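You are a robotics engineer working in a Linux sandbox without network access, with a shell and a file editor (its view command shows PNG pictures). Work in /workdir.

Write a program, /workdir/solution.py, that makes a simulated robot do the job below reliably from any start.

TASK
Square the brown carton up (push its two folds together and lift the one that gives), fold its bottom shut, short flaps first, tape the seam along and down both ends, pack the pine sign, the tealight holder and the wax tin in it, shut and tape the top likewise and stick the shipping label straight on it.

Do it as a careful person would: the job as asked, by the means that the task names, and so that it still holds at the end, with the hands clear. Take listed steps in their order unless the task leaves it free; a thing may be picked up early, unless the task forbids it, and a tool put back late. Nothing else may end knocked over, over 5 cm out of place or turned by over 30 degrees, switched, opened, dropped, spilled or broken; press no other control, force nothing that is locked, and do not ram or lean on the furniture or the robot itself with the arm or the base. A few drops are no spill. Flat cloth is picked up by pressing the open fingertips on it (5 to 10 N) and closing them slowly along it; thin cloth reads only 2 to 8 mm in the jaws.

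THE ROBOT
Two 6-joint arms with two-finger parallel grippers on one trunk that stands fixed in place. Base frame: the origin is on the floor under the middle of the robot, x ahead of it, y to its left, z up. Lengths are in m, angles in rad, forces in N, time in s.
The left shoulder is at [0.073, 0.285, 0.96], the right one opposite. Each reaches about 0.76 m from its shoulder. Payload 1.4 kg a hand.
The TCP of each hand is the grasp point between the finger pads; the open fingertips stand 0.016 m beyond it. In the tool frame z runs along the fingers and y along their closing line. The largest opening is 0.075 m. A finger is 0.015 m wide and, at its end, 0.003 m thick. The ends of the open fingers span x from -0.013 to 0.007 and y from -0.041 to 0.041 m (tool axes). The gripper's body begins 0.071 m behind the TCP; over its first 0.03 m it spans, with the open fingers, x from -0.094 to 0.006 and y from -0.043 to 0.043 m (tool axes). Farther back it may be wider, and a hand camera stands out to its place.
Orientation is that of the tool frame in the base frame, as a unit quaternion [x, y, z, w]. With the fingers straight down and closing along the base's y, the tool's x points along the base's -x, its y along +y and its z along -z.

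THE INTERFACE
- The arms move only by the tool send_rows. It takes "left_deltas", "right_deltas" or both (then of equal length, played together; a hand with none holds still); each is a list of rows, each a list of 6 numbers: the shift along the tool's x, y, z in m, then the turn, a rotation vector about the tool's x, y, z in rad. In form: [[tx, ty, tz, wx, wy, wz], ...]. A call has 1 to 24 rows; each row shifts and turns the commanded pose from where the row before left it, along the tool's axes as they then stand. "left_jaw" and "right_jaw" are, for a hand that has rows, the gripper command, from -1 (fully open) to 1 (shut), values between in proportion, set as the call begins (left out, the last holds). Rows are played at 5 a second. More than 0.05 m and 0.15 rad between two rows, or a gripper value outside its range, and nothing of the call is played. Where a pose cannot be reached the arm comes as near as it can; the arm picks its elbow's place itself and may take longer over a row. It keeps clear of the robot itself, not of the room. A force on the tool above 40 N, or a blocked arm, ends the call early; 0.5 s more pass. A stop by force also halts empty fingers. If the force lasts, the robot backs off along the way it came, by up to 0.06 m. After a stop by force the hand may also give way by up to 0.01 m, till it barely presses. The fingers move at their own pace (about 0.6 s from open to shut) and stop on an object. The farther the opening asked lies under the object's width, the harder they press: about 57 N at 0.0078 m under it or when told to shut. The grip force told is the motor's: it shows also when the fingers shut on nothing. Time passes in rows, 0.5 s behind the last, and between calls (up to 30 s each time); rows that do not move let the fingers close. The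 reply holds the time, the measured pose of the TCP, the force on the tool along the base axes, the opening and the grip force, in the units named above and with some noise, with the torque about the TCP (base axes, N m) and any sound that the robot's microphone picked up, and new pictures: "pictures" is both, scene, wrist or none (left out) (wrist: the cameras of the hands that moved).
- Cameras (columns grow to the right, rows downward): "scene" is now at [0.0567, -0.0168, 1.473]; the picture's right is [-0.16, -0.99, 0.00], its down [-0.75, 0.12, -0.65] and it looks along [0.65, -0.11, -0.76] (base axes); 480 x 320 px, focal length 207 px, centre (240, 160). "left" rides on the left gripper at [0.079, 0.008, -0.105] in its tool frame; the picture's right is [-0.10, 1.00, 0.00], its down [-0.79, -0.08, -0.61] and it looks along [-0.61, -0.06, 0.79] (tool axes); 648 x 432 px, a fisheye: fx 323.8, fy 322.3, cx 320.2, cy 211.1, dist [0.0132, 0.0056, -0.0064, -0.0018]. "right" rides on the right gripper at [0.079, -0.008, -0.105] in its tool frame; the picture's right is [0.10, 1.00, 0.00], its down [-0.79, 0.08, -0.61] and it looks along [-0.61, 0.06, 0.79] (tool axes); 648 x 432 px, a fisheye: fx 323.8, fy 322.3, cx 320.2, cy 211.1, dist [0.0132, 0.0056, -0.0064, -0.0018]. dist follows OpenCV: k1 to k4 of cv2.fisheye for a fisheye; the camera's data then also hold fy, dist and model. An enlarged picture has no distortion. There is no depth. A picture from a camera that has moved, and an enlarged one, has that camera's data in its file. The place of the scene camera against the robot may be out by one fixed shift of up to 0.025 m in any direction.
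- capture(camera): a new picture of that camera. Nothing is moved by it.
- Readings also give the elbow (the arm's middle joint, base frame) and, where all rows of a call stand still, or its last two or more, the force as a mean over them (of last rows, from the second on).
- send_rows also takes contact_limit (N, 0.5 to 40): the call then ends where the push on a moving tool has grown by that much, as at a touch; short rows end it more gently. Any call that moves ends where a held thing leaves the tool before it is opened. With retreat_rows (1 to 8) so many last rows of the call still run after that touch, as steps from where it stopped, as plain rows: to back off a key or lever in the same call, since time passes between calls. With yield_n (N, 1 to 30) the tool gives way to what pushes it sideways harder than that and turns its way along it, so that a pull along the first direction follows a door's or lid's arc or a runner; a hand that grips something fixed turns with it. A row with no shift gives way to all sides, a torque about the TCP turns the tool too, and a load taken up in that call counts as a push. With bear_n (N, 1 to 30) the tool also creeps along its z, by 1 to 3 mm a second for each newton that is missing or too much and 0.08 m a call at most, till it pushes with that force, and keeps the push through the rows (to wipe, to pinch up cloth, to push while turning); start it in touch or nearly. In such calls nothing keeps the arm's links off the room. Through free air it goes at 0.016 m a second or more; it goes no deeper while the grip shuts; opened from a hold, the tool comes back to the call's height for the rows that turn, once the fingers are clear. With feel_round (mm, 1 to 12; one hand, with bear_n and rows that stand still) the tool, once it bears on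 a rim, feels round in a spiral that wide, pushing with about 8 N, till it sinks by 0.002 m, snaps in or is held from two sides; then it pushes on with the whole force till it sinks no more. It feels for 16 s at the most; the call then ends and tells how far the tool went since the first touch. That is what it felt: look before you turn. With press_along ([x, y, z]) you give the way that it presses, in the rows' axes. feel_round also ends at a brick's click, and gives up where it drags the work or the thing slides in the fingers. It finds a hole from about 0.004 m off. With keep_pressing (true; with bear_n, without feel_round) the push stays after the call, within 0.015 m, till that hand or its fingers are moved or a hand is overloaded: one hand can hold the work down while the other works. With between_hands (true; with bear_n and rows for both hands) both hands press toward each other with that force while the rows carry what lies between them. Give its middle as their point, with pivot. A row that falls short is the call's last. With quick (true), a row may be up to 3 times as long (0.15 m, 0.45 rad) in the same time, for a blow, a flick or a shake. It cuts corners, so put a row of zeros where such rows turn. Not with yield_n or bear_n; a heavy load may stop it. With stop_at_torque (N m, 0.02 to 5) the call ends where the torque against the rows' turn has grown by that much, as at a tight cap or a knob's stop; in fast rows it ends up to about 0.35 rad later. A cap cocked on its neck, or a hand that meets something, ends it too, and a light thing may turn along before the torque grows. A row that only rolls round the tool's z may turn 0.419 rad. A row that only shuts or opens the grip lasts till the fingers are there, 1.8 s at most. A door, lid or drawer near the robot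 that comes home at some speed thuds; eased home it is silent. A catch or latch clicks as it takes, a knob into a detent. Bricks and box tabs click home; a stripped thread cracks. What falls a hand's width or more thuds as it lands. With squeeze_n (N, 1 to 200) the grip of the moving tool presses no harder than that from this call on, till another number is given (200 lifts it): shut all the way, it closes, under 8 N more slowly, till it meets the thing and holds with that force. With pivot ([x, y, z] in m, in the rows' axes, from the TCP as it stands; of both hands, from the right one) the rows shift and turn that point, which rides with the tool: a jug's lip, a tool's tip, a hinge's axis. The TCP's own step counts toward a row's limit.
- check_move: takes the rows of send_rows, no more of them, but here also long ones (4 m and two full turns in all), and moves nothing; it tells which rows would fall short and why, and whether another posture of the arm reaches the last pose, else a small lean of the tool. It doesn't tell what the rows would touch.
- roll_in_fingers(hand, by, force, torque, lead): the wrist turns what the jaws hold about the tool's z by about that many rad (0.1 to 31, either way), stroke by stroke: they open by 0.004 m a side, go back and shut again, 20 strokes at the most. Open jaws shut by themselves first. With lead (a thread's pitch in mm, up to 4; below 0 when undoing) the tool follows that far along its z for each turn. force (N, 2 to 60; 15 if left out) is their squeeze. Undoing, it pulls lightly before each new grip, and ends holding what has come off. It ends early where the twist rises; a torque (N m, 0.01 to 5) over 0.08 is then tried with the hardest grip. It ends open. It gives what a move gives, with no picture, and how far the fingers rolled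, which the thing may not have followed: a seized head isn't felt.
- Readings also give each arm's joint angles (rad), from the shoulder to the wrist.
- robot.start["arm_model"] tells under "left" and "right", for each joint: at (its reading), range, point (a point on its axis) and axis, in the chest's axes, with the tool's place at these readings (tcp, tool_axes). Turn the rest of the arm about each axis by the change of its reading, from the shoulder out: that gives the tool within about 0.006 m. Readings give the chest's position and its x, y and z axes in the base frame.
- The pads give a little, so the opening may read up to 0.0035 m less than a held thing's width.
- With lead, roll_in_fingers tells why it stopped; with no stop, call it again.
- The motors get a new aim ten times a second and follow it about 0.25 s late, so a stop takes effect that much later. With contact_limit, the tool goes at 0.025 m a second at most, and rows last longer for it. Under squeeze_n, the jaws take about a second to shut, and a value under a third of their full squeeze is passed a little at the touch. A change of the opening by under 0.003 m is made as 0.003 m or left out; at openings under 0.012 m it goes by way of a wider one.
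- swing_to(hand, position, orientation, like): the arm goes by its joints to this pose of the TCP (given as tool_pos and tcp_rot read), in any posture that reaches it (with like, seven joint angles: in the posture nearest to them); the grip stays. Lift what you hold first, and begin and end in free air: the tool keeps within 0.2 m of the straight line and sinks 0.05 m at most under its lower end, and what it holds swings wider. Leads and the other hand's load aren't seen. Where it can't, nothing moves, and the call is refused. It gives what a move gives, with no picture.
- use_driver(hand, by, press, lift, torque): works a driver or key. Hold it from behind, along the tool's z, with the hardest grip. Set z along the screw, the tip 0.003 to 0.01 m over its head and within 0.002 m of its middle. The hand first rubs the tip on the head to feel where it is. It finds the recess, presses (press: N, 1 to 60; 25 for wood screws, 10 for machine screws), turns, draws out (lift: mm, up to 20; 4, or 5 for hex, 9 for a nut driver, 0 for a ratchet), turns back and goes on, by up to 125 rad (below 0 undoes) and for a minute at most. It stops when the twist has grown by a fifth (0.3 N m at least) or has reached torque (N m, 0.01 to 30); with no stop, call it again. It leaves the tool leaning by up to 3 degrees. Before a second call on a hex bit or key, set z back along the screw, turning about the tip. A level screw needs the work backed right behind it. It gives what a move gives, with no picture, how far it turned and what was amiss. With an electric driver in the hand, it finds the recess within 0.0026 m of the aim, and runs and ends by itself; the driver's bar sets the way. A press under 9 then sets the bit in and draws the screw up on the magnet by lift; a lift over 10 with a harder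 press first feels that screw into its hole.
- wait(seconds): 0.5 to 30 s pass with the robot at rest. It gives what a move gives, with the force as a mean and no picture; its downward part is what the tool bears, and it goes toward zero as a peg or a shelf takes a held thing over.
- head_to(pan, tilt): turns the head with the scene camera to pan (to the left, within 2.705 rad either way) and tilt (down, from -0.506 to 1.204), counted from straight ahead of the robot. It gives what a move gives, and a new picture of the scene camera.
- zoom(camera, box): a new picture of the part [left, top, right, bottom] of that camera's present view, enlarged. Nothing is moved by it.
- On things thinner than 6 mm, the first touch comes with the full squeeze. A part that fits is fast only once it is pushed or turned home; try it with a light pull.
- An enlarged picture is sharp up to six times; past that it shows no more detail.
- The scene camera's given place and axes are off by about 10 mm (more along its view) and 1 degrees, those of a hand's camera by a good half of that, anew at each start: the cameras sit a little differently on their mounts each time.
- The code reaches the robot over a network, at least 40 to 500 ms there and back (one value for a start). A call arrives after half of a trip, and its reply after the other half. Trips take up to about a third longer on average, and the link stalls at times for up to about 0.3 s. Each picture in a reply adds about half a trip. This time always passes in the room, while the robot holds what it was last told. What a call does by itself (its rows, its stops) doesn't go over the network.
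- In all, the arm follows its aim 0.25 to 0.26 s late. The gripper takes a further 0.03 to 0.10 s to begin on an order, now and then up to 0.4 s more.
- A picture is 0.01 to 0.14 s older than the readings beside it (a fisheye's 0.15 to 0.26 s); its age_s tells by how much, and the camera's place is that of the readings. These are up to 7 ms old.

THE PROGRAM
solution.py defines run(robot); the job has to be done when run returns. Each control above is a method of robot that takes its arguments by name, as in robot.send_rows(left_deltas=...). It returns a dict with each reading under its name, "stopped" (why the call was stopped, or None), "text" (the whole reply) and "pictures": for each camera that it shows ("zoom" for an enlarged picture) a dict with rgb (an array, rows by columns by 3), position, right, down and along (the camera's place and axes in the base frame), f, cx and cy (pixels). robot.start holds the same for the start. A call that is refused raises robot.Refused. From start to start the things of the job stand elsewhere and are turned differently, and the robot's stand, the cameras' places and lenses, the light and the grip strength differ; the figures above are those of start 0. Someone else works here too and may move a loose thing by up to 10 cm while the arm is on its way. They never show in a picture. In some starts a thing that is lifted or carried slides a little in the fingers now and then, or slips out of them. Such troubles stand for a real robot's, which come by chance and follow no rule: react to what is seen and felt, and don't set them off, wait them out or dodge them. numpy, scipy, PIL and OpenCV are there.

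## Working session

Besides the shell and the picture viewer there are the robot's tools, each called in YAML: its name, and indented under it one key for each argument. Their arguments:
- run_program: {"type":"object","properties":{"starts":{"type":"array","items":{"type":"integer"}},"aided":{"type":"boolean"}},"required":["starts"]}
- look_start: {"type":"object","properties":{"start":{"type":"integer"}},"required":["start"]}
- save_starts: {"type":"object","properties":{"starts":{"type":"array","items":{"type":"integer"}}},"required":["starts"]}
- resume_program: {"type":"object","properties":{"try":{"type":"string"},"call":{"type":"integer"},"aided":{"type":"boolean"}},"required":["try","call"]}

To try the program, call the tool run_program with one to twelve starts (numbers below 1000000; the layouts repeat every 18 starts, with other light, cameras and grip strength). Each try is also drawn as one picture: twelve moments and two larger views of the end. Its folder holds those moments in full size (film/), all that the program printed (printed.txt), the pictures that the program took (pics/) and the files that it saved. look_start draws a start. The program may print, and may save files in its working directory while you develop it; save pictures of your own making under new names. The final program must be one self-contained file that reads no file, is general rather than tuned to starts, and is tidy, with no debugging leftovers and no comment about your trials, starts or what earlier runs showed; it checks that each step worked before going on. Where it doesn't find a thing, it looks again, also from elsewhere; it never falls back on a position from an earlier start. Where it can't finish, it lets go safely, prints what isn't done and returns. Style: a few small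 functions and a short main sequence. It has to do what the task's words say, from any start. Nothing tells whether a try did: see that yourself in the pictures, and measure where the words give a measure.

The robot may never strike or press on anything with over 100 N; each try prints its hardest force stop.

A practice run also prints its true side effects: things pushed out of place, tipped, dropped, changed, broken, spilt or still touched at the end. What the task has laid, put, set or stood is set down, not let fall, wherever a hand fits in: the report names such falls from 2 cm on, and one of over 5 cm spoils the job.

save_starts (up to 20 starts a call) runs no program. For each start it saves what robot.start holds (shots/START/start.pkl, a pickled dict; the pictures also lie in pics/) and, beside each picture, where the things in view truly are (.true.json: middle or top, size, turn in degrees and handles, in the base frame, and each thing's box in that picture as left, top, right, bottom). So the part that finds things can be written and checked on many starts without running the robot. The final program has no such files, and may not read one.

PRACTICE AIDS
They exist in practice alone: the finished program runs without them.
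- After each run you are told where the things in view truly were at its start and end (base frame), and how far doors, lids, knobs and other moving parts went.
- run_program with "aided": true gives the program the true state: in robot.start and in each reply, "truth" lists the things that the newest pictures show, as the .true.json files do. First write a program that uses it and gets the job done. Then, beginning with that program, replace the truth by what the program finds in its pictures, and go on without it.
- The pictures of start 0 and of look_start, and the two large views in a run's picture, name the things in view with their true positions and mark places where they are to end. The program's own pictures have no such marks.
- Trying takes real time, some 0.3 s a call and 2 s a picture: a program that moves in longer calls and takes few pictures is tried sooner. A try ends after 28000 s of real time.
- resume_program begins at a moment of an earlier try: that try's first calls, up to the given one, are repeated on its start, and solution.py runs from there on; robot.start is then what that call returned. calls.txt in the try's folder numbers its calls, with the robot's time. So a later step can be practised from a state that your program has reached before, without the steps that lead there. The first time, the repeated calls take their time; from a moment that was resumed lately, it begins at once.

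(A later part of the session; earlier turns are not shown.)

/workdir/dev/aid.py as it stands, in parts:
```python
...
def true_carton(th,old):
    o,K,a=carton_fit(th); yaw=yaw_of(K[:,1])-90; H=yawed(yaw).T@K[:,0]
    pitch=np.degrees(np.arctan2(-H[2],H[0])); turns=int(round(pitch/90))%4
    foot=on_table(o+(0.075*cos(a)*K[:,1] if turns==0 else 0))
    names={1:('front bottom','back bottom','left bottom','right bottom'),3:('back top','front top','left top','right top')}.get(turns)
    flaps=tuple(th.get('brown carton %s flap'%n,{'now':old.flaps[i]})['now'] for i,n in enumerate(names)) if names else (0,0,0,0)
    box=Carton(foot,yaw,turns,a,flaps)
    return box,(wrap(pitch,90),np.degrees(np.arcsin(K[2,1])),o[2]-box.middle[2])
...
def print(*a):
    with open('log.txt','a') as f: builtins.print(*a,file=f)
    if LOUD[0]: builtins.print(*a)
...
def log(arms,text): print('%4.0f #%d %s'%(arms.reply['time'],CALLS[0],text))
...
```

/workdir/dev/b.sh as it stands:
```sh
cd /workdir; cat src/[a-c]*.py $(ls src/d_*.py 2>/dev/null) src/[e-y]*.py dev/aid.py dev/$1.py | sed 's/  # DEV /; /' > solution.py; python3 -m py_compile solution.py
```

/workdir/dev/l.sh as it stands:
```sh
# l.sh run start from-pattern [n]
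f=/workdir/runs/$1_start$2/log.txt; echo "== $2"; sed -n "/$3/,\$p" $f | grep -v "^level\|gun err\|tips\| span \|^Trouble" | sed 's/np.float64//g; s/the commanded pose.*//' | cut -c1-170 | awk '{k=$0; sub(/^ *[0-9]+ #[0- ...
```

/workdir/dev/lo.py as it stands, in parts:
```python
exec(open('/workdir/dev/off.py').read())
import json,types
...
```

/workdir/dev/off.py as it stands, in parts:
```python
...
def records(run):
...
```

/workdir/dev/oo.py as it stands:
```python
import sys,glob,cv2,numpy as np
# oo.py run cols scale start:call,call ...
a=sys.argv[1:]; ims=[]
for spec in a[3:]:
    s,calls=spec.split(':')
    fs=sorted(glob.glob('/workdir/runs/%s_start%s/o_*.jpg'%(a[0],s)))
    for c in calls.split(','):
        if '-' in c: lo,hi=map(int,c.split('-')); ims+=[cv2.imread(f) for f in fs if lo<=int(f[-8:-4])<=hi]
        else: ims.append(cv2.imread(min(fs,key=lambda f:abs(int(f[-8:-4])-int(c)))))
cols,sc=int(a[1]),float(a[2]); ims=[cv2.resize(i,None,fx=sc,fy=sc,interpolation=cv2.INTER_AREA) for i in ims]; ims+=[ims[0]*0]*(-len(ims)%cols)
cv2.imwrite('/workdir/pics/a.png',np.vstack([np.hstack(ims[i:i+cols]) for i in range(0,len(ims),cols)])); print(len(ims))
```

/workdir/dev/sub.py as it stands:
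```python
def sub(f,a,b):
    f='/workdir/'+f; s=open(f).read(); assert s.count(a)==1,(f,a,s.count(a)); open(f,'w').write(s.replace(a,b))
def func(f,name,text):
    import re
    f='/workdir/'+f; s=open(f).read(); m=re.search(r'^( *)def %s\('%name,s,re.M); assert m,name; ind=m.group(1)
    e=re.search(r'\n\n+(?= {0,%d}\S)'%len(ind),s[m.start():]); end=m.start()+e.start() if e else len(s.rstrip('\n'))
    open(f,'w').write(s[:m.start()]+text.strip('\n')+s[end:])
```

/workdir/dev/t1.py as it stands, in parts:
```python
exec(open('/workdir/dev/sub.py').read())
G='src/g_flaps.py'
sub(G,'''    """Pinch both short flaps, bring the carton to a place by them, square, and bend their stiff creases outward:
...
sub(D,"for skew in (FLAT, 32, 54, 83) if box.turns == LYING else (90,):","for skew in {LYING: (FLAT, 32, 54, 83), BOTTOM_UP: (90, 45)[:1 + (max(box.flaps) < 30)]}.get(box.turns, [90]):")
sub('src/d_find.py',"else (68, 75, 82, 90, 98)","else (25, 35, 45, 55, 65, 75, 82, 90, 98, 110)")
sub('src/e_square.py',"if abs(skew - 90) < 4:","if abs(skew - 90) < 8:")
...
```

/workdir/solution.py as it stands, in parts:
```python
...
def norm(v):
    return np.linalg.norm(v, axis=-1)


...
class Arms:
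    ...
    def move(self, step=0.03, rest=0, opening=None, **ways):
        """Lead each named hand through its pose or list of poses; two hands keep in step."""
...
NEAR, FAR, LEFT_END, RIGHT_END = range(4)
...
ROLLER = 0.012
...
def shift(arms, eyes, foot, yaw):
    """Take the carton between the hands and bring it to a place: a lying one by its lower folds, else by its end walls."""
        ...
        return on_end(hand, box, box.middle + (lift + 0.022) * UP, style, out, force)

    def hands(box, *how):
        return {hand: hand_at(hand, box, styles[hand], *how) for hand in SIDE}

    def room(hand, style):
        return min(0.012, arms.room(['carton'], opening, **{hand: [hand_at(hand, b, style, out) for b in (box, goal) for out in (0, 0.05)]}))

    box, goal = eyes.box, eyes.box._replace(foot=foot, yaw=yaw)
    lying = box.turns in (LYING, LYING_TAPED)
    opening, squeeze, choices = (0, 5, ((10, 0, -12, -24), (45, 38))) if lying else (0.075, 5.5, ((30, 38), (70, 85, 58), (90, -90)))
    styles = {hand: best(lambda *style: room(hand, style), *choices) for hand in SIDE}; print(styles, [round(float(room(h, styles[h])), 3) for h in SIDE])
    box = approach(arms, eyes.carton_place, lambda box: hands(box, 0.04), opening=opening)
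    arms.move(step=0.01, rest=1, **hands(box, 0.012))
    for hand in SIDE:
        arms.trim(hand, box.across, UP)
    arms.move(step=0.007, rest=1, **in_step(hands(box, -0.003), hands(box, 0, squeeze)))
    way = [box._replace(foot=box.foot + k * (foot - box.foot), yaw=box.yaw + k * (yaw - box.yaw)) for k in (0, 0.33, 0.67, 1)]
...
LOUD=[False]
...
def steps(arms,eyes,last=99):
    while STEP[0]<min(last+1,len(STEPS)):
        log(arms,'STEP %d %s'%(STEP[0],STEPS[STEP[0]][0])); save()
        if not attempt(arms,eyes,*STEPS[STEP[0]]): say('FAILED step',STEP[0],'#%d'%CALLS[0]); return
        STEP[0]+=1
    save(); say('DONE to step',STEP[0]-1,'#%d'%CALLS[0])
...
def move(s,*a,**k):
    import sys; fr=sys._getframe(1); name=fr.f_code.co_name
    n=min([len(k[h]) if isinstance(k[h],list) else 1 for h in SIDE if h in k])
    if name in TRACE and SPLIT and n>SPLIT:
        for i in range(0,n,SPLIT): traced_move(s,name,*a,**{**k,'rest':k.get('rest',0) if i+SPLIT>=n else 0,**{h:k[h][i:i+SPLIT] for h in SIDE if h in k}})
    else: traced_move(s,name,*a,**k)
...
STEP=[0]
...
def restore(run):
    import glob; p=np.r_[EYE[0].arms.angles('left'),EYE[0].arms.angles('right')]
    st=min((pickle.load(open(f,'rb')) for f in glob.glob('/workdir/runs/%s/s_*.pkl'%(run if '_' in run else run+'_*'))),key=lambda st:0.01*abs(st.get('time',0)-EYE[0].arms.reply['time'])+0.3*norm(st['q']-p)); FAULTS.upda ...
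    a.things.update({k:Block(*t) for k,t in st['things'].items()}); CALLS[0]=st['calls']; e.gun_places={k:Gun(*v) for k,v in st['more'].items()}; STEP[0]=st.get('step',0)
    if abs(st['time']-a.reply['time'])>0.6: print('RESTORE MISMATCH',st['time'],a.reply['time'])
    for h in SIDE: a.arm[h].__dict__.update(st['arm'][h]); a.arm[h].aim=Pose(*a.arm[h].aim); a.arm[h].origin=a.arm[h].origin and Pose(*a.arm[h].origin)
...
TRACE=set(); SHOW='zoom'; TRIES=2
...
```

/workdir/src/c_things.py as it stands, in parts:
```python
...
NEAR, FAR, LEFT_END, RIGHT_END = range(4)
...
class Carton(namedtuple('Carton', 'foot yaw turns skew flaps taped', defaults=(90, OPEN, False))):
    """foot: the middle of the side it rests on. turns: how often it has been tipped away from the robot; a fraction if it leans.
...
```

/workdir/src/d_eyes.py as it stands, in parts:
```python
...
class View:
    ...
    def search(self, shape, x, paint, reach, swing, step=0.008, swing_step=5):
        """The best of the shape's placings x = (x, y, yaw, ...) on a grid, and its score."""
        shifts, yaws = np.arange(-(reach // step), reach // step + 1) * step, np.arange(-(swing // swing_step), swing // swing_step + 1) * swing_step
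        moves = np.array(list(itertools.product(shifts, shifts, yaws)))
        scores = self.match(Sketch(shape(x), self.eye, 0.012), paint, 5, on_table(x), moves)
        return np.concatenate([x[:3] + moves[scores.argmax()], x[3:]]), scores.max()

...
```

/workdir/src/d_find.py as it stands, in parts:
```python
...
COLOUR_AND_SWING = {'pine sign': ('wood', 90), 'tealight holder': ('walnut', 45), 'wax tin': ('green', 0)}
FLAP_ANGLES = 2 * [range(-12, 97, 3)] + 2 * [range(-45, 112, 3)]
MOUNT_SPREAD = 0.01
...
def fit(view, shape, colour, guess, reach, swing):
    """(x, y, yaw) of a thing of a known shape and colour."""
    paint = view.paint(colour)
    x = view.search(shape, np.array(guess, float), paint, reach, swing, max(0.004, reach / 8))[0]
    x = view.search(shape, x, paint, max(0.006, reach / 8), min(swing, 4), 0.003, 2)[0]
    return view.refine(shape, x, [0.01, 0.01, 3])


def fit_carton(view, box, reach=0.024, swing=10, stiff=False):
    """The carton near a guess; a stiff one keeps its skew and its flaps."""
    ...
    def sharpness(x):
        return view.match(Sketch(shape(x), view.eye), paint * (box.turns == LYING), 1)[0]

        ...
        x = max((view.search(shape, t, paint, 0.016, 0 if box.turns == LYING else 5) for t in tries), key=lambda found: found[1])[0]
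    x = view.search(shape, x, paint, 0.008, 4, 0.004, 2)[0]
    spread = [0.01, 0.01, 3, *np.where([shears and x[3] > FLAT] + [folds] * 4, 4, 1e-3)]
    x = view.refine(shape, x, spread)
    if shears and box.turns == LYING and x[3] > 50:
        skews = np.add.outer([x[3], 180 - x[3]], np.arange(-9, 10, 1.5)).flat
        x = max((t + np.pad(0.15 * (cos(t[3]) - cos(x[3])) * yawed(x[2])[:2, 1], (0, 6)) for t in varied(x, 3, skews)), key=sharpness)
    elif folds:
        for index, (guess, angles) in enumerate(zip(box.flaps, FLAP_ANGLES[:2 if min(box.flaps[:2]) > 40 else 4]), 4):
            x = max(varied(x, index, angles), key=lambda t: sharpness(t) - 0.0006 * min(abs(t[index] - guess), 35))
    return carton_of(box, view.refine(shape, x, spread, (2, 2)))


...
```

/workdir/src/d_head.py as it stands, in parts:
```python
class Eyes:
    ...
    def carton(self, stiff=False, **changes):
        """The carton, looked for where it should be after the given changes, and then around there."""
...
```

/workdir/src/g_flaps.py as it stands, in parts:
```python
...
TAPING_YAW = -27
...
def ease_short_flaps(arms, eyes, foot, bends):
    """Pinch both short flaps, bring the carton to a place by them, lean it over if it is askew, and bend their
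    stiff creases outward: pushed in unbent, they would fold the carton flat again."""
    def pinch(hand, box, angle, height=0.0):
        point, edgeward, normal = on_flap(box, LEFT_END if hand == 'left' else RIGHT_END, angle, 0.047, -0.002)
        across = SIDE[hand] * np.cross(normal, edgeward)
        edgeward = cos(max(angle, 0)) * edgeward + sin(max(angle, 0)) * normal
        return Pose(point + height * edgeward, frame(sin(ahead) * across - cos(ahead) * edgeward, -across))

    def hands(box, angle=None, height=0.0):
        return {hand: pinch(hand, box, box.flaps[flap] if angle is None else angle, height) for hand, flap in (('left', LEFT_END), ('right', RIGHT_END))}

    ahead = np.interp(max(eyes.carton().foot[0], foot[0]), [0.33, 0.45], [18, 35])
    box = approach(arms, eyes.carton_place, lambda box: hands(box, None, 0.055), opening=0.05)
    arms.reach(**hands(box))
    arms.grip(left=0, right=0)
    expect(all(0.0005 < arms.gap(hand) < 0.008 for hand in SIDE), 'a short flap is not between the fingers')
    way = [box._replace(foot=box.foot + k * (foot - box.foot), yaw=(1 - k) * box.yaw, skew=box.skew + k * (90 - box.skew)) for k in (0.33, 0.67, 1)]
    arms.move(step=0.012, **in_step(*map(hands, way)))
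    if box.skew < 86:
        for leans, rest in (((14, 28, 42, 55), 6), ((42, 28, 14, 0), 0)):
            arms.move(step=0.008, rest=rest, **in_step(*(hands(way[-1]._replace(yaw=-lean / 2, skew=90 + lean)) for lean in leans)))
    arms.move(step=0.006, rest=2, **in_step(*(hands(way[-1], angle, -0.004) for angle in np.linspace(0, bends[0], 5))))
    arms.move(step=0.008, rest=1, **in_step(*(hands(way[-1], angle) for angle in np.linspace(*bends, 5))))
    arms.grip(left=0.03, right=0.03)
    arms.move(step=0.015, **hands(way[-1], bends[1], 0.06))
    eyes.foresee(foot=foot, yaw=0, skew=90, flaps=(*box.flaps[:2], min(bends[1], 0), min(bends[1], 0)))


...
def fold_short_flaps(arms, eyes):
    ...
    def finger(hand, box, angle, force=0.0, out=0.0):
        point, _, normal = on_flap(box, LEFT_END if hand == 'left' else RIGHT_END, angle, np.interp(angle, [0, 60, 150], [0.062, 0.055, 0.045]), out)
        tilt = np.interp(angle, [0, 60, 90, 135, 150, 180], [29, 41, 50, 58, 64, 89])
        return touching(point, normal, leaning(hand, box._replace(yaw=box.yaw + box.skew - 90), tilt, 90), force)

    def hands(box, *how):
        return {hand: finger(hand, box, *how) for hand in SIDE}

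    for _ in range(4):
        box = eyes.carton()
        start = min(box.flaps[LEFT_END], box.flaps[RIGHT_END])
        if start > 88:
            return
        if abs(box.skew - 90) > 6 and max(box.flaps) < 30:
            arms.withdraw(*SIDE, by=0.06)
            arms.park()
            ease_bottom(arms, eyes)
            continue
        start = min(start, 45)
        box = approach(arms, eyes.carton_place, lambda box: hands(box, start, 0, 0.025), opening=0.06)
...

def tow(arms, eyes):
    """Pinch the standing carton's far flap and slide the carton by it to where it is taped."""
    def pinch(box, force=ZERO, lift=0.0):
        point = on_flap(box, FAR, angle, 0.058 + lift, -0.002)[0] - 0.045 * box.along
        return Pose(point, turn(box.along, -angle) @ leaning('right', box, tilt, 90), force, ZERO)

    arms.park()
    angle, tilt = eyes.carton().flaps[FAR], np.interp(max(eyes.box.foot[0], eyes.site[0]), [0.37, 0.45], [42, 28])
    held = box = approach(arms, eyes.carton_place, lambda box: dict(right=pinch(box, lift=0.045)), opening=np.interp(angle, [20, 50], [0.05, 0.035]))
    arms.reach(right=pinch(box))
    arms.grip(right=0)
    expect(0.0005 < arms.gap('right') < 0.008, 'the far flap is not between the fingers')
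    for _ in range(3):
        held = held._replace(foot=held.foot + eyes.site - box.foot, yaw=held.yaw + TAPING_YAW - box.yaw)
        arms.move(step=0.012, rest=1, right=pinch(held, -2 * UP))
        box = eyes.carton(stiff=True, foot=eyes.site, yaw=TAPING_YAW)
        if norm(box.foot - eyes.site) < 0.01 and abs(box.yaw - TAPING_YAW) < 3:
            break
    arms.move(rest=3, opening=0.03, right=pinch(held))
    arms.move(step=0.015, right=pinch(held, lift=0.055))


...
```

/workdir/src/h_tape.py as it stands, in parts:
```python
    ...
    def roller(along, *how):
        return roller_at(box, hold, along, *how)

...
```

View /workdir/pics/a.png

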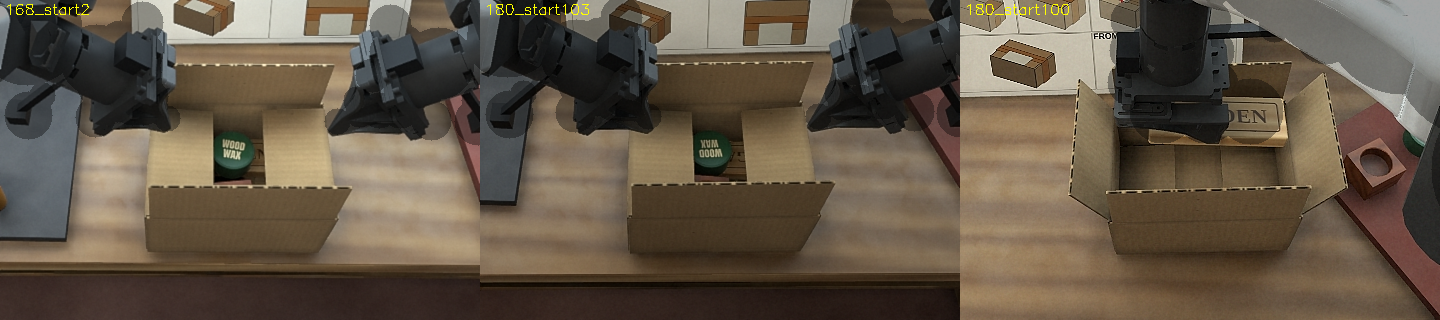

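```bash
cd /workdir; python3 - <<'E'
exec(open('/workdir/dev/sub.py').read())
sub('src/d_find.py',"FLAP_ANGLES = 2 * [range(-12, 97, 3)] + 2 * [range(-45, 112, 3)]","# For each flap: the angles that it may have, and how much a degree off the expected one counts against a fit.\nFLAP_ANGLES = 2 * [(range(-6, 97, 3), 0.0006)] + 2 * [(range(-45, 112, 3), 0.0012)]")
sub('src/d_find.py',"for index, (guess, angles) in enumerate(","for index, (guess, (angles, cost)) in enumerate(")
sub('src/d_find.py',"sharpness(t) - 0.0006 * min(","sharpness(t) - cost * min(")
sub('src/g_flaps.py',"""    for _ in range(4):
        box = eyes.carton()
        start = min(box.flaps[LEFT_END], box.flaps[RIGHT_END])
        if start > 88:""","""    for enough in (88, 86, 76, 70):
        box = eyes.carton()
        start = min(box.flaps[LEFT_END], box.flaps[RIGHT_END])
        if start > enough:""")
E
cat > /tmp/t.py <<'E'
exec(open('/workdir/dev/off.py').read())
for run in sys.argv[1:]:
    seen=None; n=0
    for d in records(run):
        if d['tag']!='carton' or not d['box'] or d['box'][2] not in (1,3) or d['box'][5] or sum('wall' in n or 'flap' in n for n in d['th'])<6: continue
        box=Carton(*d['box']); t,_=true_carton(d['th'],box); key=tuple(np.round(np.array(t.flaps)/5))
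        if key==seen: continue
        seen=key; b=fit_carton(d['view'](),box); e=np.round(np.subtract(b.flaps,t.flaps)).astype(int); n+=1
        if np.abs(e[:2 if min(t.flaps[:2])>40 else 4]).max()>9: print(run,d['call'],np.round(box.flaps).astype(int),np.round(t.flaps).astype(int),e)
    print(run,n)
E
(python3 /tmp/t.py 180_start104 180_start103 180_start100 168_start2 > /tmp/a.txt &  python3 /tmp/t.py 180_start102 180_start105 180_start106 180_start107 > /tmp/b.txt; wait); cat /tmp/a.txt /tmp/b.txt; sed -n 105,200p src/g_flaps.py
```

```text
180_start104 400 [  4  -3 -25 -25] [  0  -1 -26 -26] [ 2 82  0  2]
180_start104 462 [ 0  0 97 97] [  0  -1  99 100] [  3  -1 -11   0]
180_start104 511 [  3  -1  83 101] [  0  -1 103 104] [  2   0 -20  -2]
180_start104 16
180_start103 455 [ 0  0 97 97] [ 1 -1 94 98] [  2  -2 -10   0]
180_start103 496 [  3 -12  84 102] [  1  -5 102 103] [26 -1  0 -8]
180_start103 19
180_start100 16
168_start2 237 [50 -1 93 83] [47  6 92 96] [  3   3   0 -13]
168_start2 248 [48  9 92 84] [47  9 92 96] [  1   3   0 -12]
168_start2 251 [48  9 92 84] [47  6 92 96] [  1   3   1 -12]
168_start2 479 [ 0  0 97 97] [  1  -1  98 100] [  2  -2 -14   0]
168_start2 520 [  3  -3  82 101] [  1  -1 103 104] [  3  -2 -21  -2]
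168_start2 19
180_start102 341 [88 92 90 90] [53 57 94 96] [ 3 30 -4 -6]
180_start102 373 [57 53 95 89] [76 64 94 96] [-15   5   2  -7]
180_start102 376 [68 40 95 88] [72 61 94 96] [ -4 -24 -10  -6]
180_start102 431 [55 53 92 88] [77 63 93 95] [-21 -21  -8  -8]
180_start102 434 [69 60 94 84] [73 60 93 95] [-11  18   3 -19]
180_start102 708 [50  3 92 87] [47 11 92 96] [  4  -2  -1 -10]
180_start102 47
180_start105 14
180_start106 13
180_start107 19
        arms.move(step=0.012, rest=1, right=pinch(held, -2 * UP))
        box = eyes.carton(stiff=True, foot=eyes.site, yaw=TAPING_YAW)
        if norm(box.foot - eyes.site) < 0.01 and abs(box.yaw - TAPING_YAW) < 3:
            break
    arms.move(rest=3, opening=0.03, right=pinch(held))
    arms.move(step=0.015, right=pinch(held, lift=0.055))


def creasing(box, flap, done=0.0, share=0.0, out=0.0, height=0.0):
    """One hand on a long flap that is folded by the fraction done. The other props the light carton against it:
    the right one by the springy far flap, the left one at the near wall."""
    def finger(hand, point, toward, force):
        return Pose(point + height * UP, leaning(hand, box, 42, toward), force, np.array([0, 0, 0.016]))

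    def bending(hand, flap, bend):
        angle = box.flaps[flap] + bend
        point, _, normal = on_flap(box, flap, angle, np.interp(angle, [0, 45], [0.06, 0.054]), out + 0.004 * cos(angle) ** 2)
        return finger(hand, point, 45 + angle / 4 if hand == 'left' else 88, -share * min(bend / 5, 7) * normal)

    bend = done * (90 - box.flaps[flap])
    if flap == NEAR:
        return dict(left=bending('left', NEAR, bend), right=bending('right', FAR, np.interp(done, [0, 0.4, 0.57, 1], [0, 33, 30, 8])))
    right = bending('right', FAR, bend)
    return dict(left=finger('left', on_flap(box, NEAR, 0, -0.014, out + 0.002)[0], 65, right.force * [-1, -1, 0]), right=right)


def crease_long_flap(arms, eyes, flap):
    """Fold a long flap right down; it springs back half way."""
    box = approach(arms, eyes.carton_place, lambda box: creasing(box, flap, 0, 0, 0.025, 0.04), opening=0)
    arms.move(step=0.015, **creasing(box, flap, 0, 0, 0.025))
    arms.reach(**creasing(box, flap, 0, 0, 0.004))
    eyes.or_else = [box]
    arms.move(step=0.02, rest=3, **in_step(*(creasing(box, flap, done, 1) for done in (0.13, 0.26, 0.4, 0.57, 0.72, 0.86, 1))))
    box = box._replace(flaps=(50, 50 if flap == FAR else box.flaps[FAR], *box.flaps[2:]))
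    arms.move(step=0.012, **in_step(creasing(box, flap, 0, 0, 0.002), creasing(box, flap, 0, 0, 0.025, 0.03)))
    eyes.foresee(flaps=box.flaps)


def shut_long_flaps(arms, eyes):
    """Crease the long flaps, and hold them shut with the right hand, one finger on each, near the carton's end."""
    def fingers(box, *how):
        return on_seam('right', box, -0.072, 0, *how)

    for _ in range(9):
        box = eyes.carton()
        if norm(box.foot - eyes.site) > 0.025 or abs(box.yaw - TAPING_YAW) > 7:
            tow(arms, eyes)
        elif min(box.flaps[:2]) < 41:
            crease_long_flap(arms, eyes, NEAR if box.flaps[NEAR] < 41 else FAR)
        else:
            arms.park('left')
            box = approach(arms, eyes.carton_place, lambda box: dict(right=fingers(box, 0, 0.075)), opening=0.072)
            arms.reach(right=fingers(box, 0, 0.05))
            arms.move(step=0.008, right=[fingers(box, 2, 0.03), fingers(box, 8, 0.016)])
            arms.move(step=0.008, rest=1, opening=0.044, right=fingers(box, 16))
            arms.trim('right', box.across, box.along)
            arms.move(rest=2, right=fingers(box, 17))
            return expect(min(eyes.carton(flaps=SHUT).flaps[:2]) > 75, 'the long flaps are not shut')
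    raise Trouble('the long flaps are not creased')
```

```bash
cd /workdir; sh dev/l.sh 180 102 "STEP 6" 400 | grep -v "BOX" | head -64
```

```text
== 102
 379 #208 STEP 6 shutting and taping the bottom
 379 #209 > shut_long_flaps
 379 #210 > tow
 406 #226 > crease_long_flap
 426 #237 > crease_long_flap
 439 #245 > tow
 469 #266 > tow
 495 #282 > tow
 520 #298 > tow
 558 #324 > pick_gun
 576 #335 held gun off [ -7.   5. -10.] [ 2. -1.  0.] true [-7.  3. -7.]
 576 #335 > tack
     #338 heard: rip
     #339 heard: snap
     #340 heard: rip
#341 T seal: the tack does not hold
 588 #342 > let_go
 614 #360 > shut_long_flaps
 614 #361 > tow
 644 #383 > tow
 669 #398 > tow
 697 #418 > tow
 726 #438 > tow
 753 #456 > tow
 793 #483 > pick_gun
 811 #494 held gun off [-8.  3. -8.] [ 1. -1. -0.] true [-7.  3. -5.]
 811 #494 > tack
     #496 heard: rip
     #497 heard: rip
     #498 heard: snap
     #502 REACH right [ 0.38  -0.013  0.949] [0.4 0.3 2.1 0.4 0.9 2.1] [-0.08]
     #503 REACH right [ 0.38  -0.013  0.942] [0.4 0.3 2.1 0.4 0.9 2.1] [-0.08]
 835 #506 held gun off [ 0. -2. -1.] [-1. -1.  2.] true [-1. -3.  0.]
 835 #506 > run_strip
     #509 heard: rip
     #510 heard: rip
     #511 heard: rip
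     #514 heard: rip
     #515 heard: rip, rip
     #516 heard: rip
     #517 heard: rip
     #517 REACH right [ 0.38  -0.013  0.919] [0.4 0.3 2.1 0.3 0.9 2.1] [-0.08]
     #523 heard: rip
     #525 heard: rip
     #526 heard: rip
     #527 heard: snap
STRIP True
 916 #544 STEP 7 turning the carton upright
 916 #545 > lay_down
 916 #546 > shift
{'left': (38, 58, -90), 'right': (30, 70, 90)} [0.003, 0.012]
({'left': (26, 35, -90), 'right': (26, 35, 90)}, 0.012)
 955 #566 > shift
{'left': (-12, 38), 'right': (10, 45)} [-0.011, 0.012]
 969 #575 > stand_up
((0.035, 40), 0.02)
1000 #590 STEP 8 opening it wide
1000 #590 > ease_short_flaps
1029 #602 STEP 9 packing the pine sign
1029 #602 > pick_good
1044 #613 > stow_good
1055 #619 set (-1 -1 -4)
[('pine', '(31 1 17)', 0), ('teal', '(177 -360 35)', 0), ('wax ', '(165 -457 29)', 0)]
```

```bash
cd /workdir; sed -n 1,40p src/h_tape.py; sed -n 63,200p src/h_tape.py
```

```text
# ---------------------------------------------------------------- the tape gun

CARRY_HOLDS = [handle_hold(1, slant, 0.215) for slant in (75, 85, 95, 105)]
WORK_HOLD = handle_hold(-1, 75, 0.195)


def hold_room(arms, hold, *guns):
    return min(0.02, arms.room(['gun', 'black board'], 0.06, left=[hold.pose(gun).back(by) for gun in guns for by in (0, 0.08)]))


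def pick_gun(arms, eyes, hold):
    arms.arm['left'].take()
    gun = approach(arms, eyes.gun, lambda gun: dict(left=hold.pose(gun).back(0.07)), opening=0.06)
    arms.move(step=0.015, rest=1, left=hold.pose(gun))
    arms.grip(left=0)
    expect(0.012 < arms.gap('left') < 0.035, 'the handle is not between the fingers')
    arms.arm['left'].take(*hold.load(), hold.pose(gun))
    arms.things.pop('gun')
    arms.move(step=0.012, left=hold.pose(gun).moved(0.03 * UP))


def put_gun(arms, eyes, hold, gun):
    arms.set_down('left', hold.pose(gun), 0.06)
    eyes.foresee_gun(gun)


def move_gun(arms, eyes, to):
    """Lay the gun at one of its places on its board."""
    place = eyes.gun_places[to]
    for _ in range(3):
        gun = eyes.gun()
        if norm(gun.block().middle - place.block().middle) < 0.025 and gun.axes[:, 0] @ place.axes[:, 0] > cos(12):
            return
        hold = max(CARRY_HOLDS, key=lambda hold: hold_room(arms, hold, gun, place))
        pick_gun(arms, eyes, hold)
        put_gun(arms, eyes, hold, place)
        arms.park('left')
    raise Trouble('the tape gun is not in its place')


def sight_gun(arms, eyes, hold):
    """Measure how the gun really sits in the hand."""
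    tcp, axes = arms.reading('left')
    gun = eyes.held_gun(hold.gun(tcp, axes))
    hold = Hold(axes.T @ (gun.roller - tcp), axes.T @ gun.axes)
    arms.arm['left'].take(*hold.load(), arms.arm['left'].origin)
    return hold


def tack(arms, box, hold):
    """A short strip across the middle of the seam keeps the flaps shut while the right hand makes way.
    Tells whether the tape was heard to unroll."""
    def roller(along, *how):
        return roller_at(box, hold, along, *how)

    arms.move(step=0.012, rest=2, left=roller(0, 0.028, 25))
    arms.trim('left')
    for press in (7, 10, 13):
        arms.heard.clear()
        arms.move(step=0.005, rest=1, left=[roller(0, 0.008, 25), roller(0, ROLLER - 0.004, 25, 0, press)])
        arms.move(step=0.01, rest=1, left=roller(0.06, ROLLER - 0.004, 25, 0, press))
        if 'rip' in arms.heard:
            break
        arms.move(step=0.015, left=[roller(0.06, 0.028, 25), roller(0, 0.028, 25)])
    arms.move(step=0.012, left=[roller(0.06, ROLLER, 25), roller(0.06, 0.08, 25), roller(0.08, 0.12, 25)])
    return 'rip' in arms.heard


def steady(box, across, force=0.0, height=0.0):
    """The right fingertips on the shut flaps: beside the seam with the hand leaning out of the gun's way, or on the seam."""
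    along, bearing, pitch = (np.interp(across, [0, 0.055], ends) for ends in ([-0.06, -0.04], [50, 40], [46, 35]))
    axes = frame(box.axes @ [-cos(pitch) * sin(bearing), cos(pitch) * cos(bearing), -sin(pitch)], UP)
    return Pose(box.top + along * box.along + across * box.across + height * UP, axes, -force * UP, np.array([-0.011, 0, 0.015]))


def run_strip(arms, eyes, hold):
    """One strip up the right end, along the seam and down the left end, cut off on the blade.
    Tells whether the tape was heard to unroll on both ends."""
    box, end, tail = eyes.box, HALF_LENGTH + CARD + ROLLER, 0.055

    def roll(*places, step=0.006, rest=1, trim=()):
        arms.heard.clear()
        arms.move(step=step, rest=rest, left=[roller_at(box, hold, *place) for place in places])
        arms.trim('left', box.across, *trim)
        return arms.heard.copy()

    def take_hold(push):
        roll((-end - 0.012, -tail + 0.003, 8), (-end - 0.002, -tail + 0.004, 6), trim=[UP])
        roll((-end, -tail + 0.005, 6, push), rest=2)
        if 'rip' in roll((-end, -0.022, 6, 5)):
            return True
        roll((-end - 0.012, -0.025, 8))

    roll((-end - 0.025, 0.05, 15), (-end - 0.025, -tail + 0.003, 12), step=0.025, trim=(UP, box.along))
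    expect(any(take_hold(push) for push in (6, 7.5, 9)), 'the tape does not take hold')
    early = roll((-end, -0.002, 7, 5), trim=[UP])
    early |= roll((-end, 0.004, 8, 3), (-end + 0.002, ROLLER, 10, 1), trim=[UP])
    early |= roll((-end + 0.012, ROLLER + 0.003, 14), (-end + 0.024, ROLLER + 0.002, 18), trim=[box.along])
    arms.arm['left'].bias = arms.arm['left'].bias * [1, 1, 0]
    for along, lean in ((-0.085, 20), (-0.03, 31), (0.03, 42), (0.085, 50)):
        early |= roll((along, ROLLER, lean, 0, 7), step=0.01, trim=[box.along])
    arms.move(step=0.012, right=[steady(box, 0.055), steady(box, 0.055, 0, 0.035), steady(box, 0, 0, 0.035)])
    box = eyes.carton()
    arms.reach(right=steady(box, 0, 0, 0.015))
    arms.move(step=0.008, right=[steady(box, 0), steady(box, 0, 14)])
    early |= roll((end - 0.02, ROLLER, 54, 0, 5), (end - 0.012, ROLLER, 58), trim=[box.along])
    early |= roll((end - 0.002, ROLLER / 2, 61), (end, -0.008, 63), (end, -0.02, 63), trim=[UP])
    late = roll((end, -0.022, 63, -5), (end, -0.037, 63, -6), trim=[UP])
    early |= late
    late |= roll((end, -tail, 63, -6), trim=[UP])
    down_the_end = 'rip' in late and arms.lag('left')[2] > -0.02
    roll((end, -tail, 28, -4), step=0.008)
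    roll((0.16, -0.03, 25), (0.17, 0.06, 20), step=0.012)
    return down_the_end and 'snap' not in early


def seal(arms, eyes):
    """Fold the long flaps shut and tape them."""
    if eyes.carton().taped:
        slide(arms, eyes, eyes.site, TAPING_YAW)
        arms.park()
    else:
        shut_long_flaps(arms, eyes)
    pick_gun(arms, eyes, WORK_HOLD)
    arms.move(left=arms.aim('left').moved(0.08 * UP))
    box = eyes.carton()
    arms.travel(left=roller_at(box, WORK_HOLD, 0.03, 0.05, 25))
    hold = sight_gun(arms, eyes, WORK_HOLD)
    if not box.taped:
        expect(tack(arms, box, hold), 'the tape does not take hold')
        arms.withdraw('right')
        expect(min(eyes.carton().flaps[:2]) > 68, 'the tack does not hold')
        eyes.or_else = []
        box = eyes.carton(skew=90, flaps=SHUT, taped=True)
    expect(abs(box.yaw - TAPING_YAW) < 12, 'the carton has turned')
    arms.travel(right=steady(box, 0.055, 0, 0.03), opening=0)
    arms.move(step=0.008, rest=1, right=[steady(box, 0.055), steady(box, 0.055, 14)])
    arms.move(rest=2, left=roller_at(box, hold, -0.06, 0.05, 15))
    hold = sight_gun(arms, eyes, hold)
    whole = run_strip(arms, eyes, hold)  # DEV print('STRIP', whole)
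    arms.withdraw('right')
    put_gun(arms, eyes, hold, eyes.gun_places['stand'])
    arms.park()  # DEV eyes.carton(); ends(arms, eyes)
    expect(whole, 'the strip is not whole')
```

```bash
cd /workdir; sh dev/l.sh 180 102 "#237 >" 40 | cut -c1-120; python3 dev/oo.py 180 4 1 102:245,249,254,257,263,335,341,498-502
```

```text
== 102
 426 #237 > crease_long_flap
 439 #245 BOX 1 (0.375 0.030) y-34 a91[48 46 95 90] TRUE 1 (0.374 0.030) y-34 a91[47 47 94 96]
 439 #245 > tow
 455 #252 BOX 1 (0.374 0.033) y-34 a91[48 46 95 89] TRUE 1 (0.373 0.031) y-34 a91[48 47 94 96]
 463 #258 BOX 1 (0.383 0.027) y-29 a91[48 46 95 89] TRUE 1 (0.379 0.026) y-30 a89[60 50 94 96] Q 0.71 0.14 0.64
 463 #259 BOX 1 (0.394 0.048) y-30 a106[60 47 95 87] TRUE 1 (0.378 0.026) y-30 a89[60 50 94 96]
 465 #261 BOX 1 (0.368 0.039) y-25 a106[60 47 95 87] TRUE 1 (0.359 0.016) y-25 a89[58 48 94 96]
 466 #263 BOX 1 (0.375 0.032) y-26 a106[60 47 95 87] TRUE 1 (0.364 0.009) y-26 a89[58 48 94 96]
 469 #266 BOX 1 (0.353 0.009) y-31 a89[45 46 95 87] TRUE 1 (0.352 0.009) y-31 a89[45 47 94 96]
 469 #266 > tow
 484 #273 BOX 1 (0.352 0.013) y-31 a89[45 46 97 86] TRUE 1 (0.351 0.012) y-31 a88[49 47 94 96]
 492 #279 BOX 1 (0.380 0.024) y-30 a89[45 46 97 86] TRUE 1 (0.379 0.023) y-30 a88[58 48 94 96]
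 495 #282 BOX 1 (0.370 0.037) y-35 a96[45 46 96 84] TRUE 1 (0.363 0.027) y-35 a88[45 47 94 96]
 495 #282 > tow
 502 #285 BOX 1 (0.364 0.028) y-35 a87[46 46 95 89] ?
 510 #289 BOX 1 (0.362 0.030) y-36 a87[46 46 95 89] TRUE 1 (0.361 0.029) y-36 a88[48 47 94 96]
 517 #295 BOX 1 (0.381 0.024) y-30 a87[46 46 95 89] TRUE 1 (0.380 0.024) y-30 a87[58 48 94 96]
 520 #298 BOX 1 (0.364 0.029) y-36 a87[45 46 95 89] TRUE 1 (0.363 0.028) y-36 a88[45 47 94 96]
 520 #298 > tow
 535 #305 BOX 1 (0.364 0.031) y-36 a87[46 46 95 89] TRUE 1 (0.362 0.030) y-36 a87[47 47 94 96]
 541 #310 BOX 1 (0.383 0.028) y-30 a87[46 46 95 89] TRUE 1 (0.381 0.028) y-31 a88[57 48 94 96]
 542 #312 BOX 1 (0.379 0.030) y-27 a87[46 46 95 89] TRUE 1 (0.377 0.029) y-27 a87[57 48 94 96]
 545 #315 BOX 1 (0.373 0.048) y-33 a96[48 46 96 85] TRUE 1 (0.363 0.034) y-33 a88[46 47 93 96]
 547 #317 BOX 1 (0.370 0.044) y-32 a96[48 46 96 85] TRUE 1 (0.363 0.034) y-33 a88[46 47 93 96]
 551 #319 BOX 1 (0.364 0.047) y-34 a96[48 46 96 85] TRUE 1 (0.357 0.037) y-34 a88[47 47 93 96]
 558 #324 BOX 1 (0.362 0.035) y-34 a88[87 91 90 90]
 558 #324 > pick_gun
 576 #335 held gun off [ -7.   5. -10.] [ 2. -1.  0.] true [-7.  3. -7.]
 576 #335 > tack
     #338 heard: rip
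     #339 heard: snap
     #340 heard: rip
 588 #341 BOX 1 (0.361 0.037) y-34 a87[55 85 90 90] TRUE 1 (0.359 0.036) y-34 a87[53 57 94 96]
#341 T seal: the tack does not hold
 588 #342 > let_go
 614 #358 BOX 1 (0.361 0.037) y-34 a87[55 53 93 90] ?
 614 #360 > shut_long_flaps
 614 #361 > tow
 627 #367 BOX 1 (0.359 0.041) y-35 a87[57 53 95 89] TRUE 1 (0.357 0.041) y-35 a87[60 53 94 96]
 635 #373 BOX 1 (0.384 0.026) y-32 a87[57 53 95 89] TRUE 1 (0.381 0.027) y-30 a88[76 64 94 96] OFF 9 -0 Q 0.72 0.07 0.84
12
```

```bash
cd /workdir; python3 dev/oo.py 180 3 1 102:335,341,358,500-506
```

```text
6
```

View /workdir/pics/a.png

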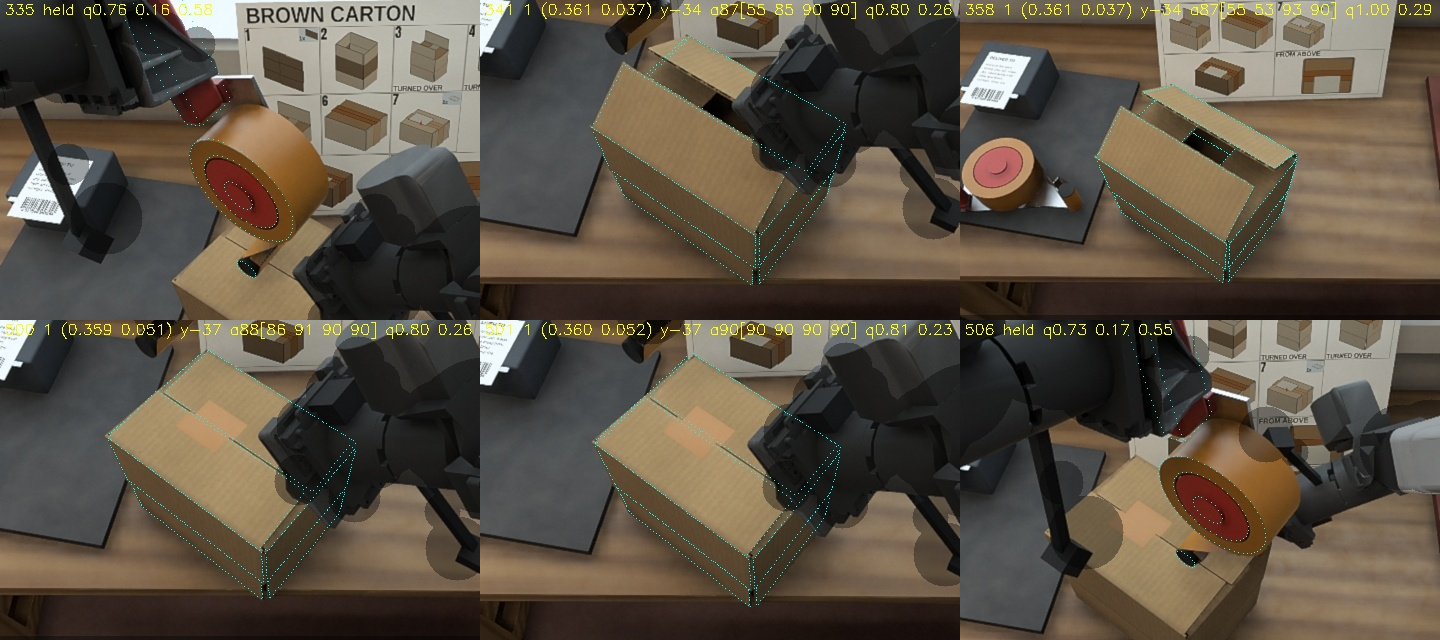

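```bash
cd /workdir; python3 - <<'E'
import glob,re
for d in sorted(glob.glob('runs/180_*')+glob.glob('runs/173_*')+glob.glob('runs/168_*')):
    L=open(d+'/log.txt').read().split('\n'); out=[]; last=None; n=0
    for l in L:
        m=re.search(r'BOX (\d) \(([-\d.]+) ([-\d.]+)\) y(-?\d+)',l)
        if m: last=m
        if '> tow' in l: n+=1
        if '> crease' in l and (not out or out[-1][0]!='c'): out.append('c%s'%last[4])
        if '> tack' in l: out.append('T%s(%d)'%(last[4],n)); n=0
        if '> run_strip' in l: out.append('S%s |'%last[4])
    print(d[5:],*out)
E
```

```text
168_start1 c-26 T-28(1) S-29 | c-29
168_start11 c-26 T-32(1) S-32 |
168_start12 c-26 T-30(1) S-30 | c-27 T-29(1) S-29 |
168_start13 c-25 T-33(2) S-32 |
168_start14 c-27 T-33(1) S-33 |
168_start2 c-27 T-31(2) S-31 | c-27 T-30(1) S-30 |
168_start5 c-27 T-32(1) S-32 | c-27 T-27(1) S-27 |
168_start7 c-25 T-30(1) S-30 | c-30
173_start0 c-28 T-33(1) S-33 | c-28 T-29(1) S-29 |
173_start1 c-26 T-29(1) S-29 | c-25 T-27(1) S-27 |
173_start11 c-25 T-32(1) S-32 | c-25 T-28(1) S-28 |
173_start14 c-27 T-32(1) S-31 | c-27 T-29(1) S-29 |
173_start17 c-27 T-33(1) S-33 | c-26 T-30(1) S-30 |
173_start7 c-25 T-28(1) S-28 | c-22 T-31(3) S-30 |
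180_start100 c-26 T-32(1) S-32 | c-28 T-32(1) S-32 |
180_start101
180_start102 c-30 T-34(5) T-37(6) S-37 | c-28 T-32(1) S-32 |
180_start103 c-26 T-32(2) S-32 | c-25 T-29(1) S-29 |
180_start104 c-27 T-32(1) S-31 |
180_start105 c-27 T-30(1) S-30 | c-27 T-28(1) S-28 |
180_start106 c-27 T-28(1) S-28 | c-26 T-27(1) S-26 |
180_start107 c-27 T-33(1) S-33 | c-25 T-27(1) S-27 |
```

```bash
cd /workdir; python3 - <<'E'
exec(open('/workdir/dev/sub.py').read())
sub('src/g_flaps.py','def tow(arms, eyes):\n    """Pinch the standing carton\'s far flap and slide the carton by it to where it is taped."""','def tow(arms, eyes, foot, yaw):\n    """Pinch the standing carton\'s far flap and slide the carton by it to a place."""')
sub('src/g_flaps.py','np.interp(max(eyes.box.foot[0], eyes.site[0]), [0.37, 0.45], [42, 28])','np.interp(max(eyes.box.foot[0], foot[0]), [0.37, 0.45], [42, 28])')
sub('src/g_flaps.py','opening=np.interp(angle, [20, 50], [0.05, 0.035]))','opening=0.05)')
sub('src/g_flaps.py','''held.foot + eyes.site - box.foot, yaw=held.yaw + TAPING_YAW - box.yaw)''','''held.foot + foot - box.foot, yaw=held.yaw + yaw - box.yaw)''')
sub('src/g_flaps.py','''foot=eyes.site, yaw=TAPING_YAW)
        if norm(box.foot - eyes.site) < 0.01 and abs(box.yaw - TAPING_YAW) < 3:''','''foot=foot, yaw=yaw)
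        if norm(box.foot - foot) < 0.01 and abs(box.yaw - yaw) < 3:''')
sub('src/g_flaps.py','''        if norm(box.foot - eyes.site) > 0.025 or abs(box.yaw - TAPING_YAW) > 7:
            tow(arms, eyes)''','''        if norm(box.foot - eyes.site) > 0.028 or abs(box.yaw - TAPING_YAW) > 8:
            (tow if box.flaps[FAR] < 30 else shift)(arms, eyes, eyes.site, TAPING_YAW + 2)''')
sub('src/h_tape.py','''        arms.move(step=0.01, rest=1, left=roller(0.06, ROLLER - 0.004, 25, 0, press))''','''        arms.move(step=0.01, rest=1, left=roller(0.075, ROLLER - 0.004, 25, 0, press))''')
sub('src/h_tape.py','''left=[roller(0.06, 0.028, 25), roller(0, 0.028, 25)])''','''left=[roller(0.075, 0.028, 25), roller(0, 0.028, 25)])''')
sub('src/h_tape.py','''[roller(0.06, ROLLER, 25), roller(0.06, 0.08, 25), roller(0.08, 0.12, 25)]''','''[roller(0.075, ROLLER, 25), roller(0.075, 0.08, 25), roller(0.09, 0.12, 25)]''')
E
cat > dev/m3.py <<'E'
TRIES=1; TRACE={'shift'}; SHOW='zoom'; FORCES=False; SPLIT=0; LOCAL=False; LOUD=[1]
def main(arms,eyes):
    restore('180'); eyes.carton()
    shift(arms,eyes,eyes.site,-25); steps(arms,eyes,STEP[0])
E
sh dev/b.sh m3; python3 -m py_compile solution.py
```

```text
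(no output)
```

resume_program:
  try: "180_start102"
  call: 245
  aided: true

```text
start 102: the program ran to its end; ended at 630 s after 110 calls; force stops 0; side effects: none; picture: runs/181_start102/film.png
truly, at the start (base frame, m): pine sign middle [0.435, -0.473, 0.764], turned 84.0 degrees; brown carton inside top [0.381, -0.048, 0.818], turned -86.0 degrees; tealight holder middle [0.56, -0.44, 0.775], turned 78.0 degrees; wax tin middle [0.548, -0.537, 0.769], turned 82.0 degrees; shipping label middle [0.562, 0.39, 0.83], turned -100.0 degrees; brown carton left bottom flap middle [0.338, -0.02, 0.748], turned to 0.0 degrees (shut 90.0, open 0.0); brown carton front bottom flap middle [0.337, -0.051, 0.742], turned to 0.0 degrees (shut 90.0, open 0.0); brown carton back bottom flap middle [0.347, -0.2, 0.751], turned to 0.0 degrees (shut 90.0, open 0.0); brown carton left wall middle [0.423, -0.014, 0.748], turned to 2.0 degrees (shut 90.0, open 0.0); brown carton back wall middle [0.436, -0.194, 0.751], turned to 178.0 degrees (shut 90.0, open 0.0); brown carton left top flap middle [0.508, -0.008, 0.748], turned to 0.0 degrees (shut 90.0, open 0.0); brown carton front top flap middle [0.514, -0.038, 0.742], turned to 0.0 degrees (shut 90.0, open 0.0); brown carton back top flap middle [0.524, -0.188, 0.751], turned to 0.0 degrees (shut 90.0, open 0.0); red tape gun middle [0.468, 0.264, 0.784], turned -10.0 degrees; red work board middle [0.504, -0.483, 0.747], turned 82.0 degrees; black work board middle [0.486, 0.33, 0.747], turned -100.0 degrees
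truly, at the end (base frame, m): brown carton middle [0.289, 0.076, 0.866], turned -112.0 degrees; pine sign middle [0.435, -0.473, 0.764], turned 84.0 degrees; brown carton inside top [0.36, 0.047, 0.911], turned -112.0 degrees; tealight holder middle [0.56, -0.44, 0.775], turned 78.0 degrees; wax tin middle [0.548, -0.537, 0.769], turned 82.0 degrees; shipping label middle [0.562, 0.39, 0.83], turned -100.0 degrees; red tape gun middle [0.382, 0.397, 0.784], turned -77.0 degrees; red work board middle [0.504, -0.483, 0.747], turned 82.0 degrees; black work board middle [0.486, 0.33, 0.747], turned -100.0 degrees; brown carton left wall middle [0.399, 0.144, 0.866], turned to 87.4 degrees (shut 90.0, open 0.0); brown carton left bottom flap middle [0.383, 0.109, 0.911], turned to 93.1 degrees (shut 90.0, open 0.0); label feeder middle [0.587, 0.385, 0.792], turned -100.0 degrees
truly, parts that move: brown carton left bottom flap turns from 90 (shut) to 0 (open) degrees: 0 at the start, -45.2 to 172 on the way, 93.1 at the end; brown carton front bottom flap turns from 90 (shut) to 0 (open) degrees: 0 at the start, 0 to 90.6 on the way, 90.4 at the end; brown carton back bottom flap turns from 90 (shut) to 0 (open) degrees: 0 at the start, -9.3 to 90.5 on the way, 90.2 at the end; brown carton left wall turns from 90 (shut) to 0 (open) degrees: 2 at the start, 2 to 135 on the way, 87.4 at the end; brown carton back wall turns from 90 (shut) to 0 (open) degrees: 178 at the start, 45 to 178 on the way, 92.6 at the end; brown carton left top flap turns from 90 (shut) to 0 (open) degrees: 0 at the start, 0 to 0 on the way, -0 at the end; brown carton front top flap turns from 90 (shut) to 0 (open) degrees: 0 at the start, -0.3 to 4.3 on the way, 0.6 at the end; brown carton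 back top flap turns from 90 (shut) to 0 (open) degrees: 0 at the start, -0.4 to 2.5 on the way, 0.5 at the end
452 #257  .shift L(1 4 -11) R(1 1 -4) T 1 (0.352 0.039) y-22 a90[37 47 94 96] OFF -0 4 0.006
 455 #259  .shift L(-4 3 -9) R(-5 -3 -16) T 1 (0.349 0.040) y-20 a90[37 47 93 96]
 455 #259 STEP 6 shutting and taping the bottom
 455 #260 BOX 1 (0.350 0.041) y-20 a89[37 46 98 86] TRUE 1 (0.349 0.040) y-20 a90[37 47 93 96]
 455 #260 > shut_long_flaps
 455 #261 BOX 1 (0.350 0.041) y-20 a89[37 46 96 87] TRUE 1 (0.349 0.040) y-20 a90[37 47 93 96]
 455 #261 > shift
{'left': (30, 58, -90), 'right': (30, 70, 90)} [0.012, 0.012]
 455 #262 BOX 1 (0.350 0.041) y-20 a89[37 46 96 87] TRUE 1 (0.349 0.040) y-20 a90[37 47 93 96]
 461 #264 BOX 1 (0.350 0.041) y-20 a89[37 46 96 87] TRUE 1 (0.349 0.041) y-20 a90[37 47 93 96]
 462 #266  .shift L(1 -2 4) R(-1 0 1) T 1 (0.347 0.040) y-19 a90[37 47 93 96]
 464 #268  .shift L(-2 -3 -2) R(3 4 4) T 1 (0.340 0.039) y-23 a93[36 47 93 96]
 467 #270  .shift L(1 2 -7) R(1 -2 1) T 1 (0.360 0.037) y-25 a91[36 47 93 95] OFF -6 1 0.010
 468 #272  .shift L(2 1 -5) R(-4 0 -3) T 1 (0.357 0.039) y-21 a88[36 47 93 95]
 471 #274  .shift L(-3 0 -6) R(-6 -4 -7) T 1 (0.358 0.039) y-21 a87[36 47 93 95]
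 471 #275 BOX 1 (0.359 0.040) y-21 a87[36 45 96 87] TRUE 1 (0.358 0.039) y-21 a87[36 47 93 95]
 471 #275 > crease_long_flap
 471 #276 BOX 1 (0.359 0.040) y-21 a87[36 45 96 87] TRUE 1 (0.358 0.039) y-21 a87[36 47 93 95]
 479 #279 BOX 1 (0.359 0.039) y-21 a87[36 45 96 87] TRUE 1 (0.358 0.039) y-21 a87[36 47 93 95]
 487 #284 BOX 1 (0.357 0.040) y-21 a87[54 47 96 85] TRUE 1 (0.356 0.040) y-21 a88[50 48 93 95]
 496 #287 BOX 1 (0.357 0.041) y-21 a87[54 47 96 85] TRUE 1 (0.356 0.040) y-21 a88[50 48 93 95]
 498 #289 BOX 1 (0.357 0.041) y-21 a87[54 47 96 85] TRUE 1 (0.355 0.040) y-21 a88[50 48 93 95]
 505 #294 BOX 1 (0.358 0.041) y-21 a88[88 91 90 90]
 505 #294 > pick_gun
 523 #305 held gun off [ -9.   4. -11.] [ 2. -1. -0.] true [-11.   2.  -8.]
 523 #305 > tack
     #307 heard: rip
     #308 heard: rip, rip
     #309 heard: snap
 535 #312 BOX 1 (0.361 0.046) y-22 a90[90 90 90 90] TRUE 1 (0.359 0.044) y-21 a87[90 90 93 95]
 548 #317 held gun off [ 2. -1. -2.] [ 0. -1.  1.] true [-3. -2.  2.]
 548 #317 > run_strip
     #320 heard: rip
     #321 heard: rip
     #322 heard: rip
     #325 heard: rip
     #326 heard: rip
     #327 heard: rip
     #328 heard: rip
 571 #330 BOX 1 (0.362 0.047) y-22 a90[90 90 90 90] TRUE 1 (0.360 0.044) y-22 a87[90 90 93 95]
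     #333 heard: rip
     #335 heard: rip
     #336 heard: rip
     #337 heard: snap
STRIP True
DONE to step 6 #354
```

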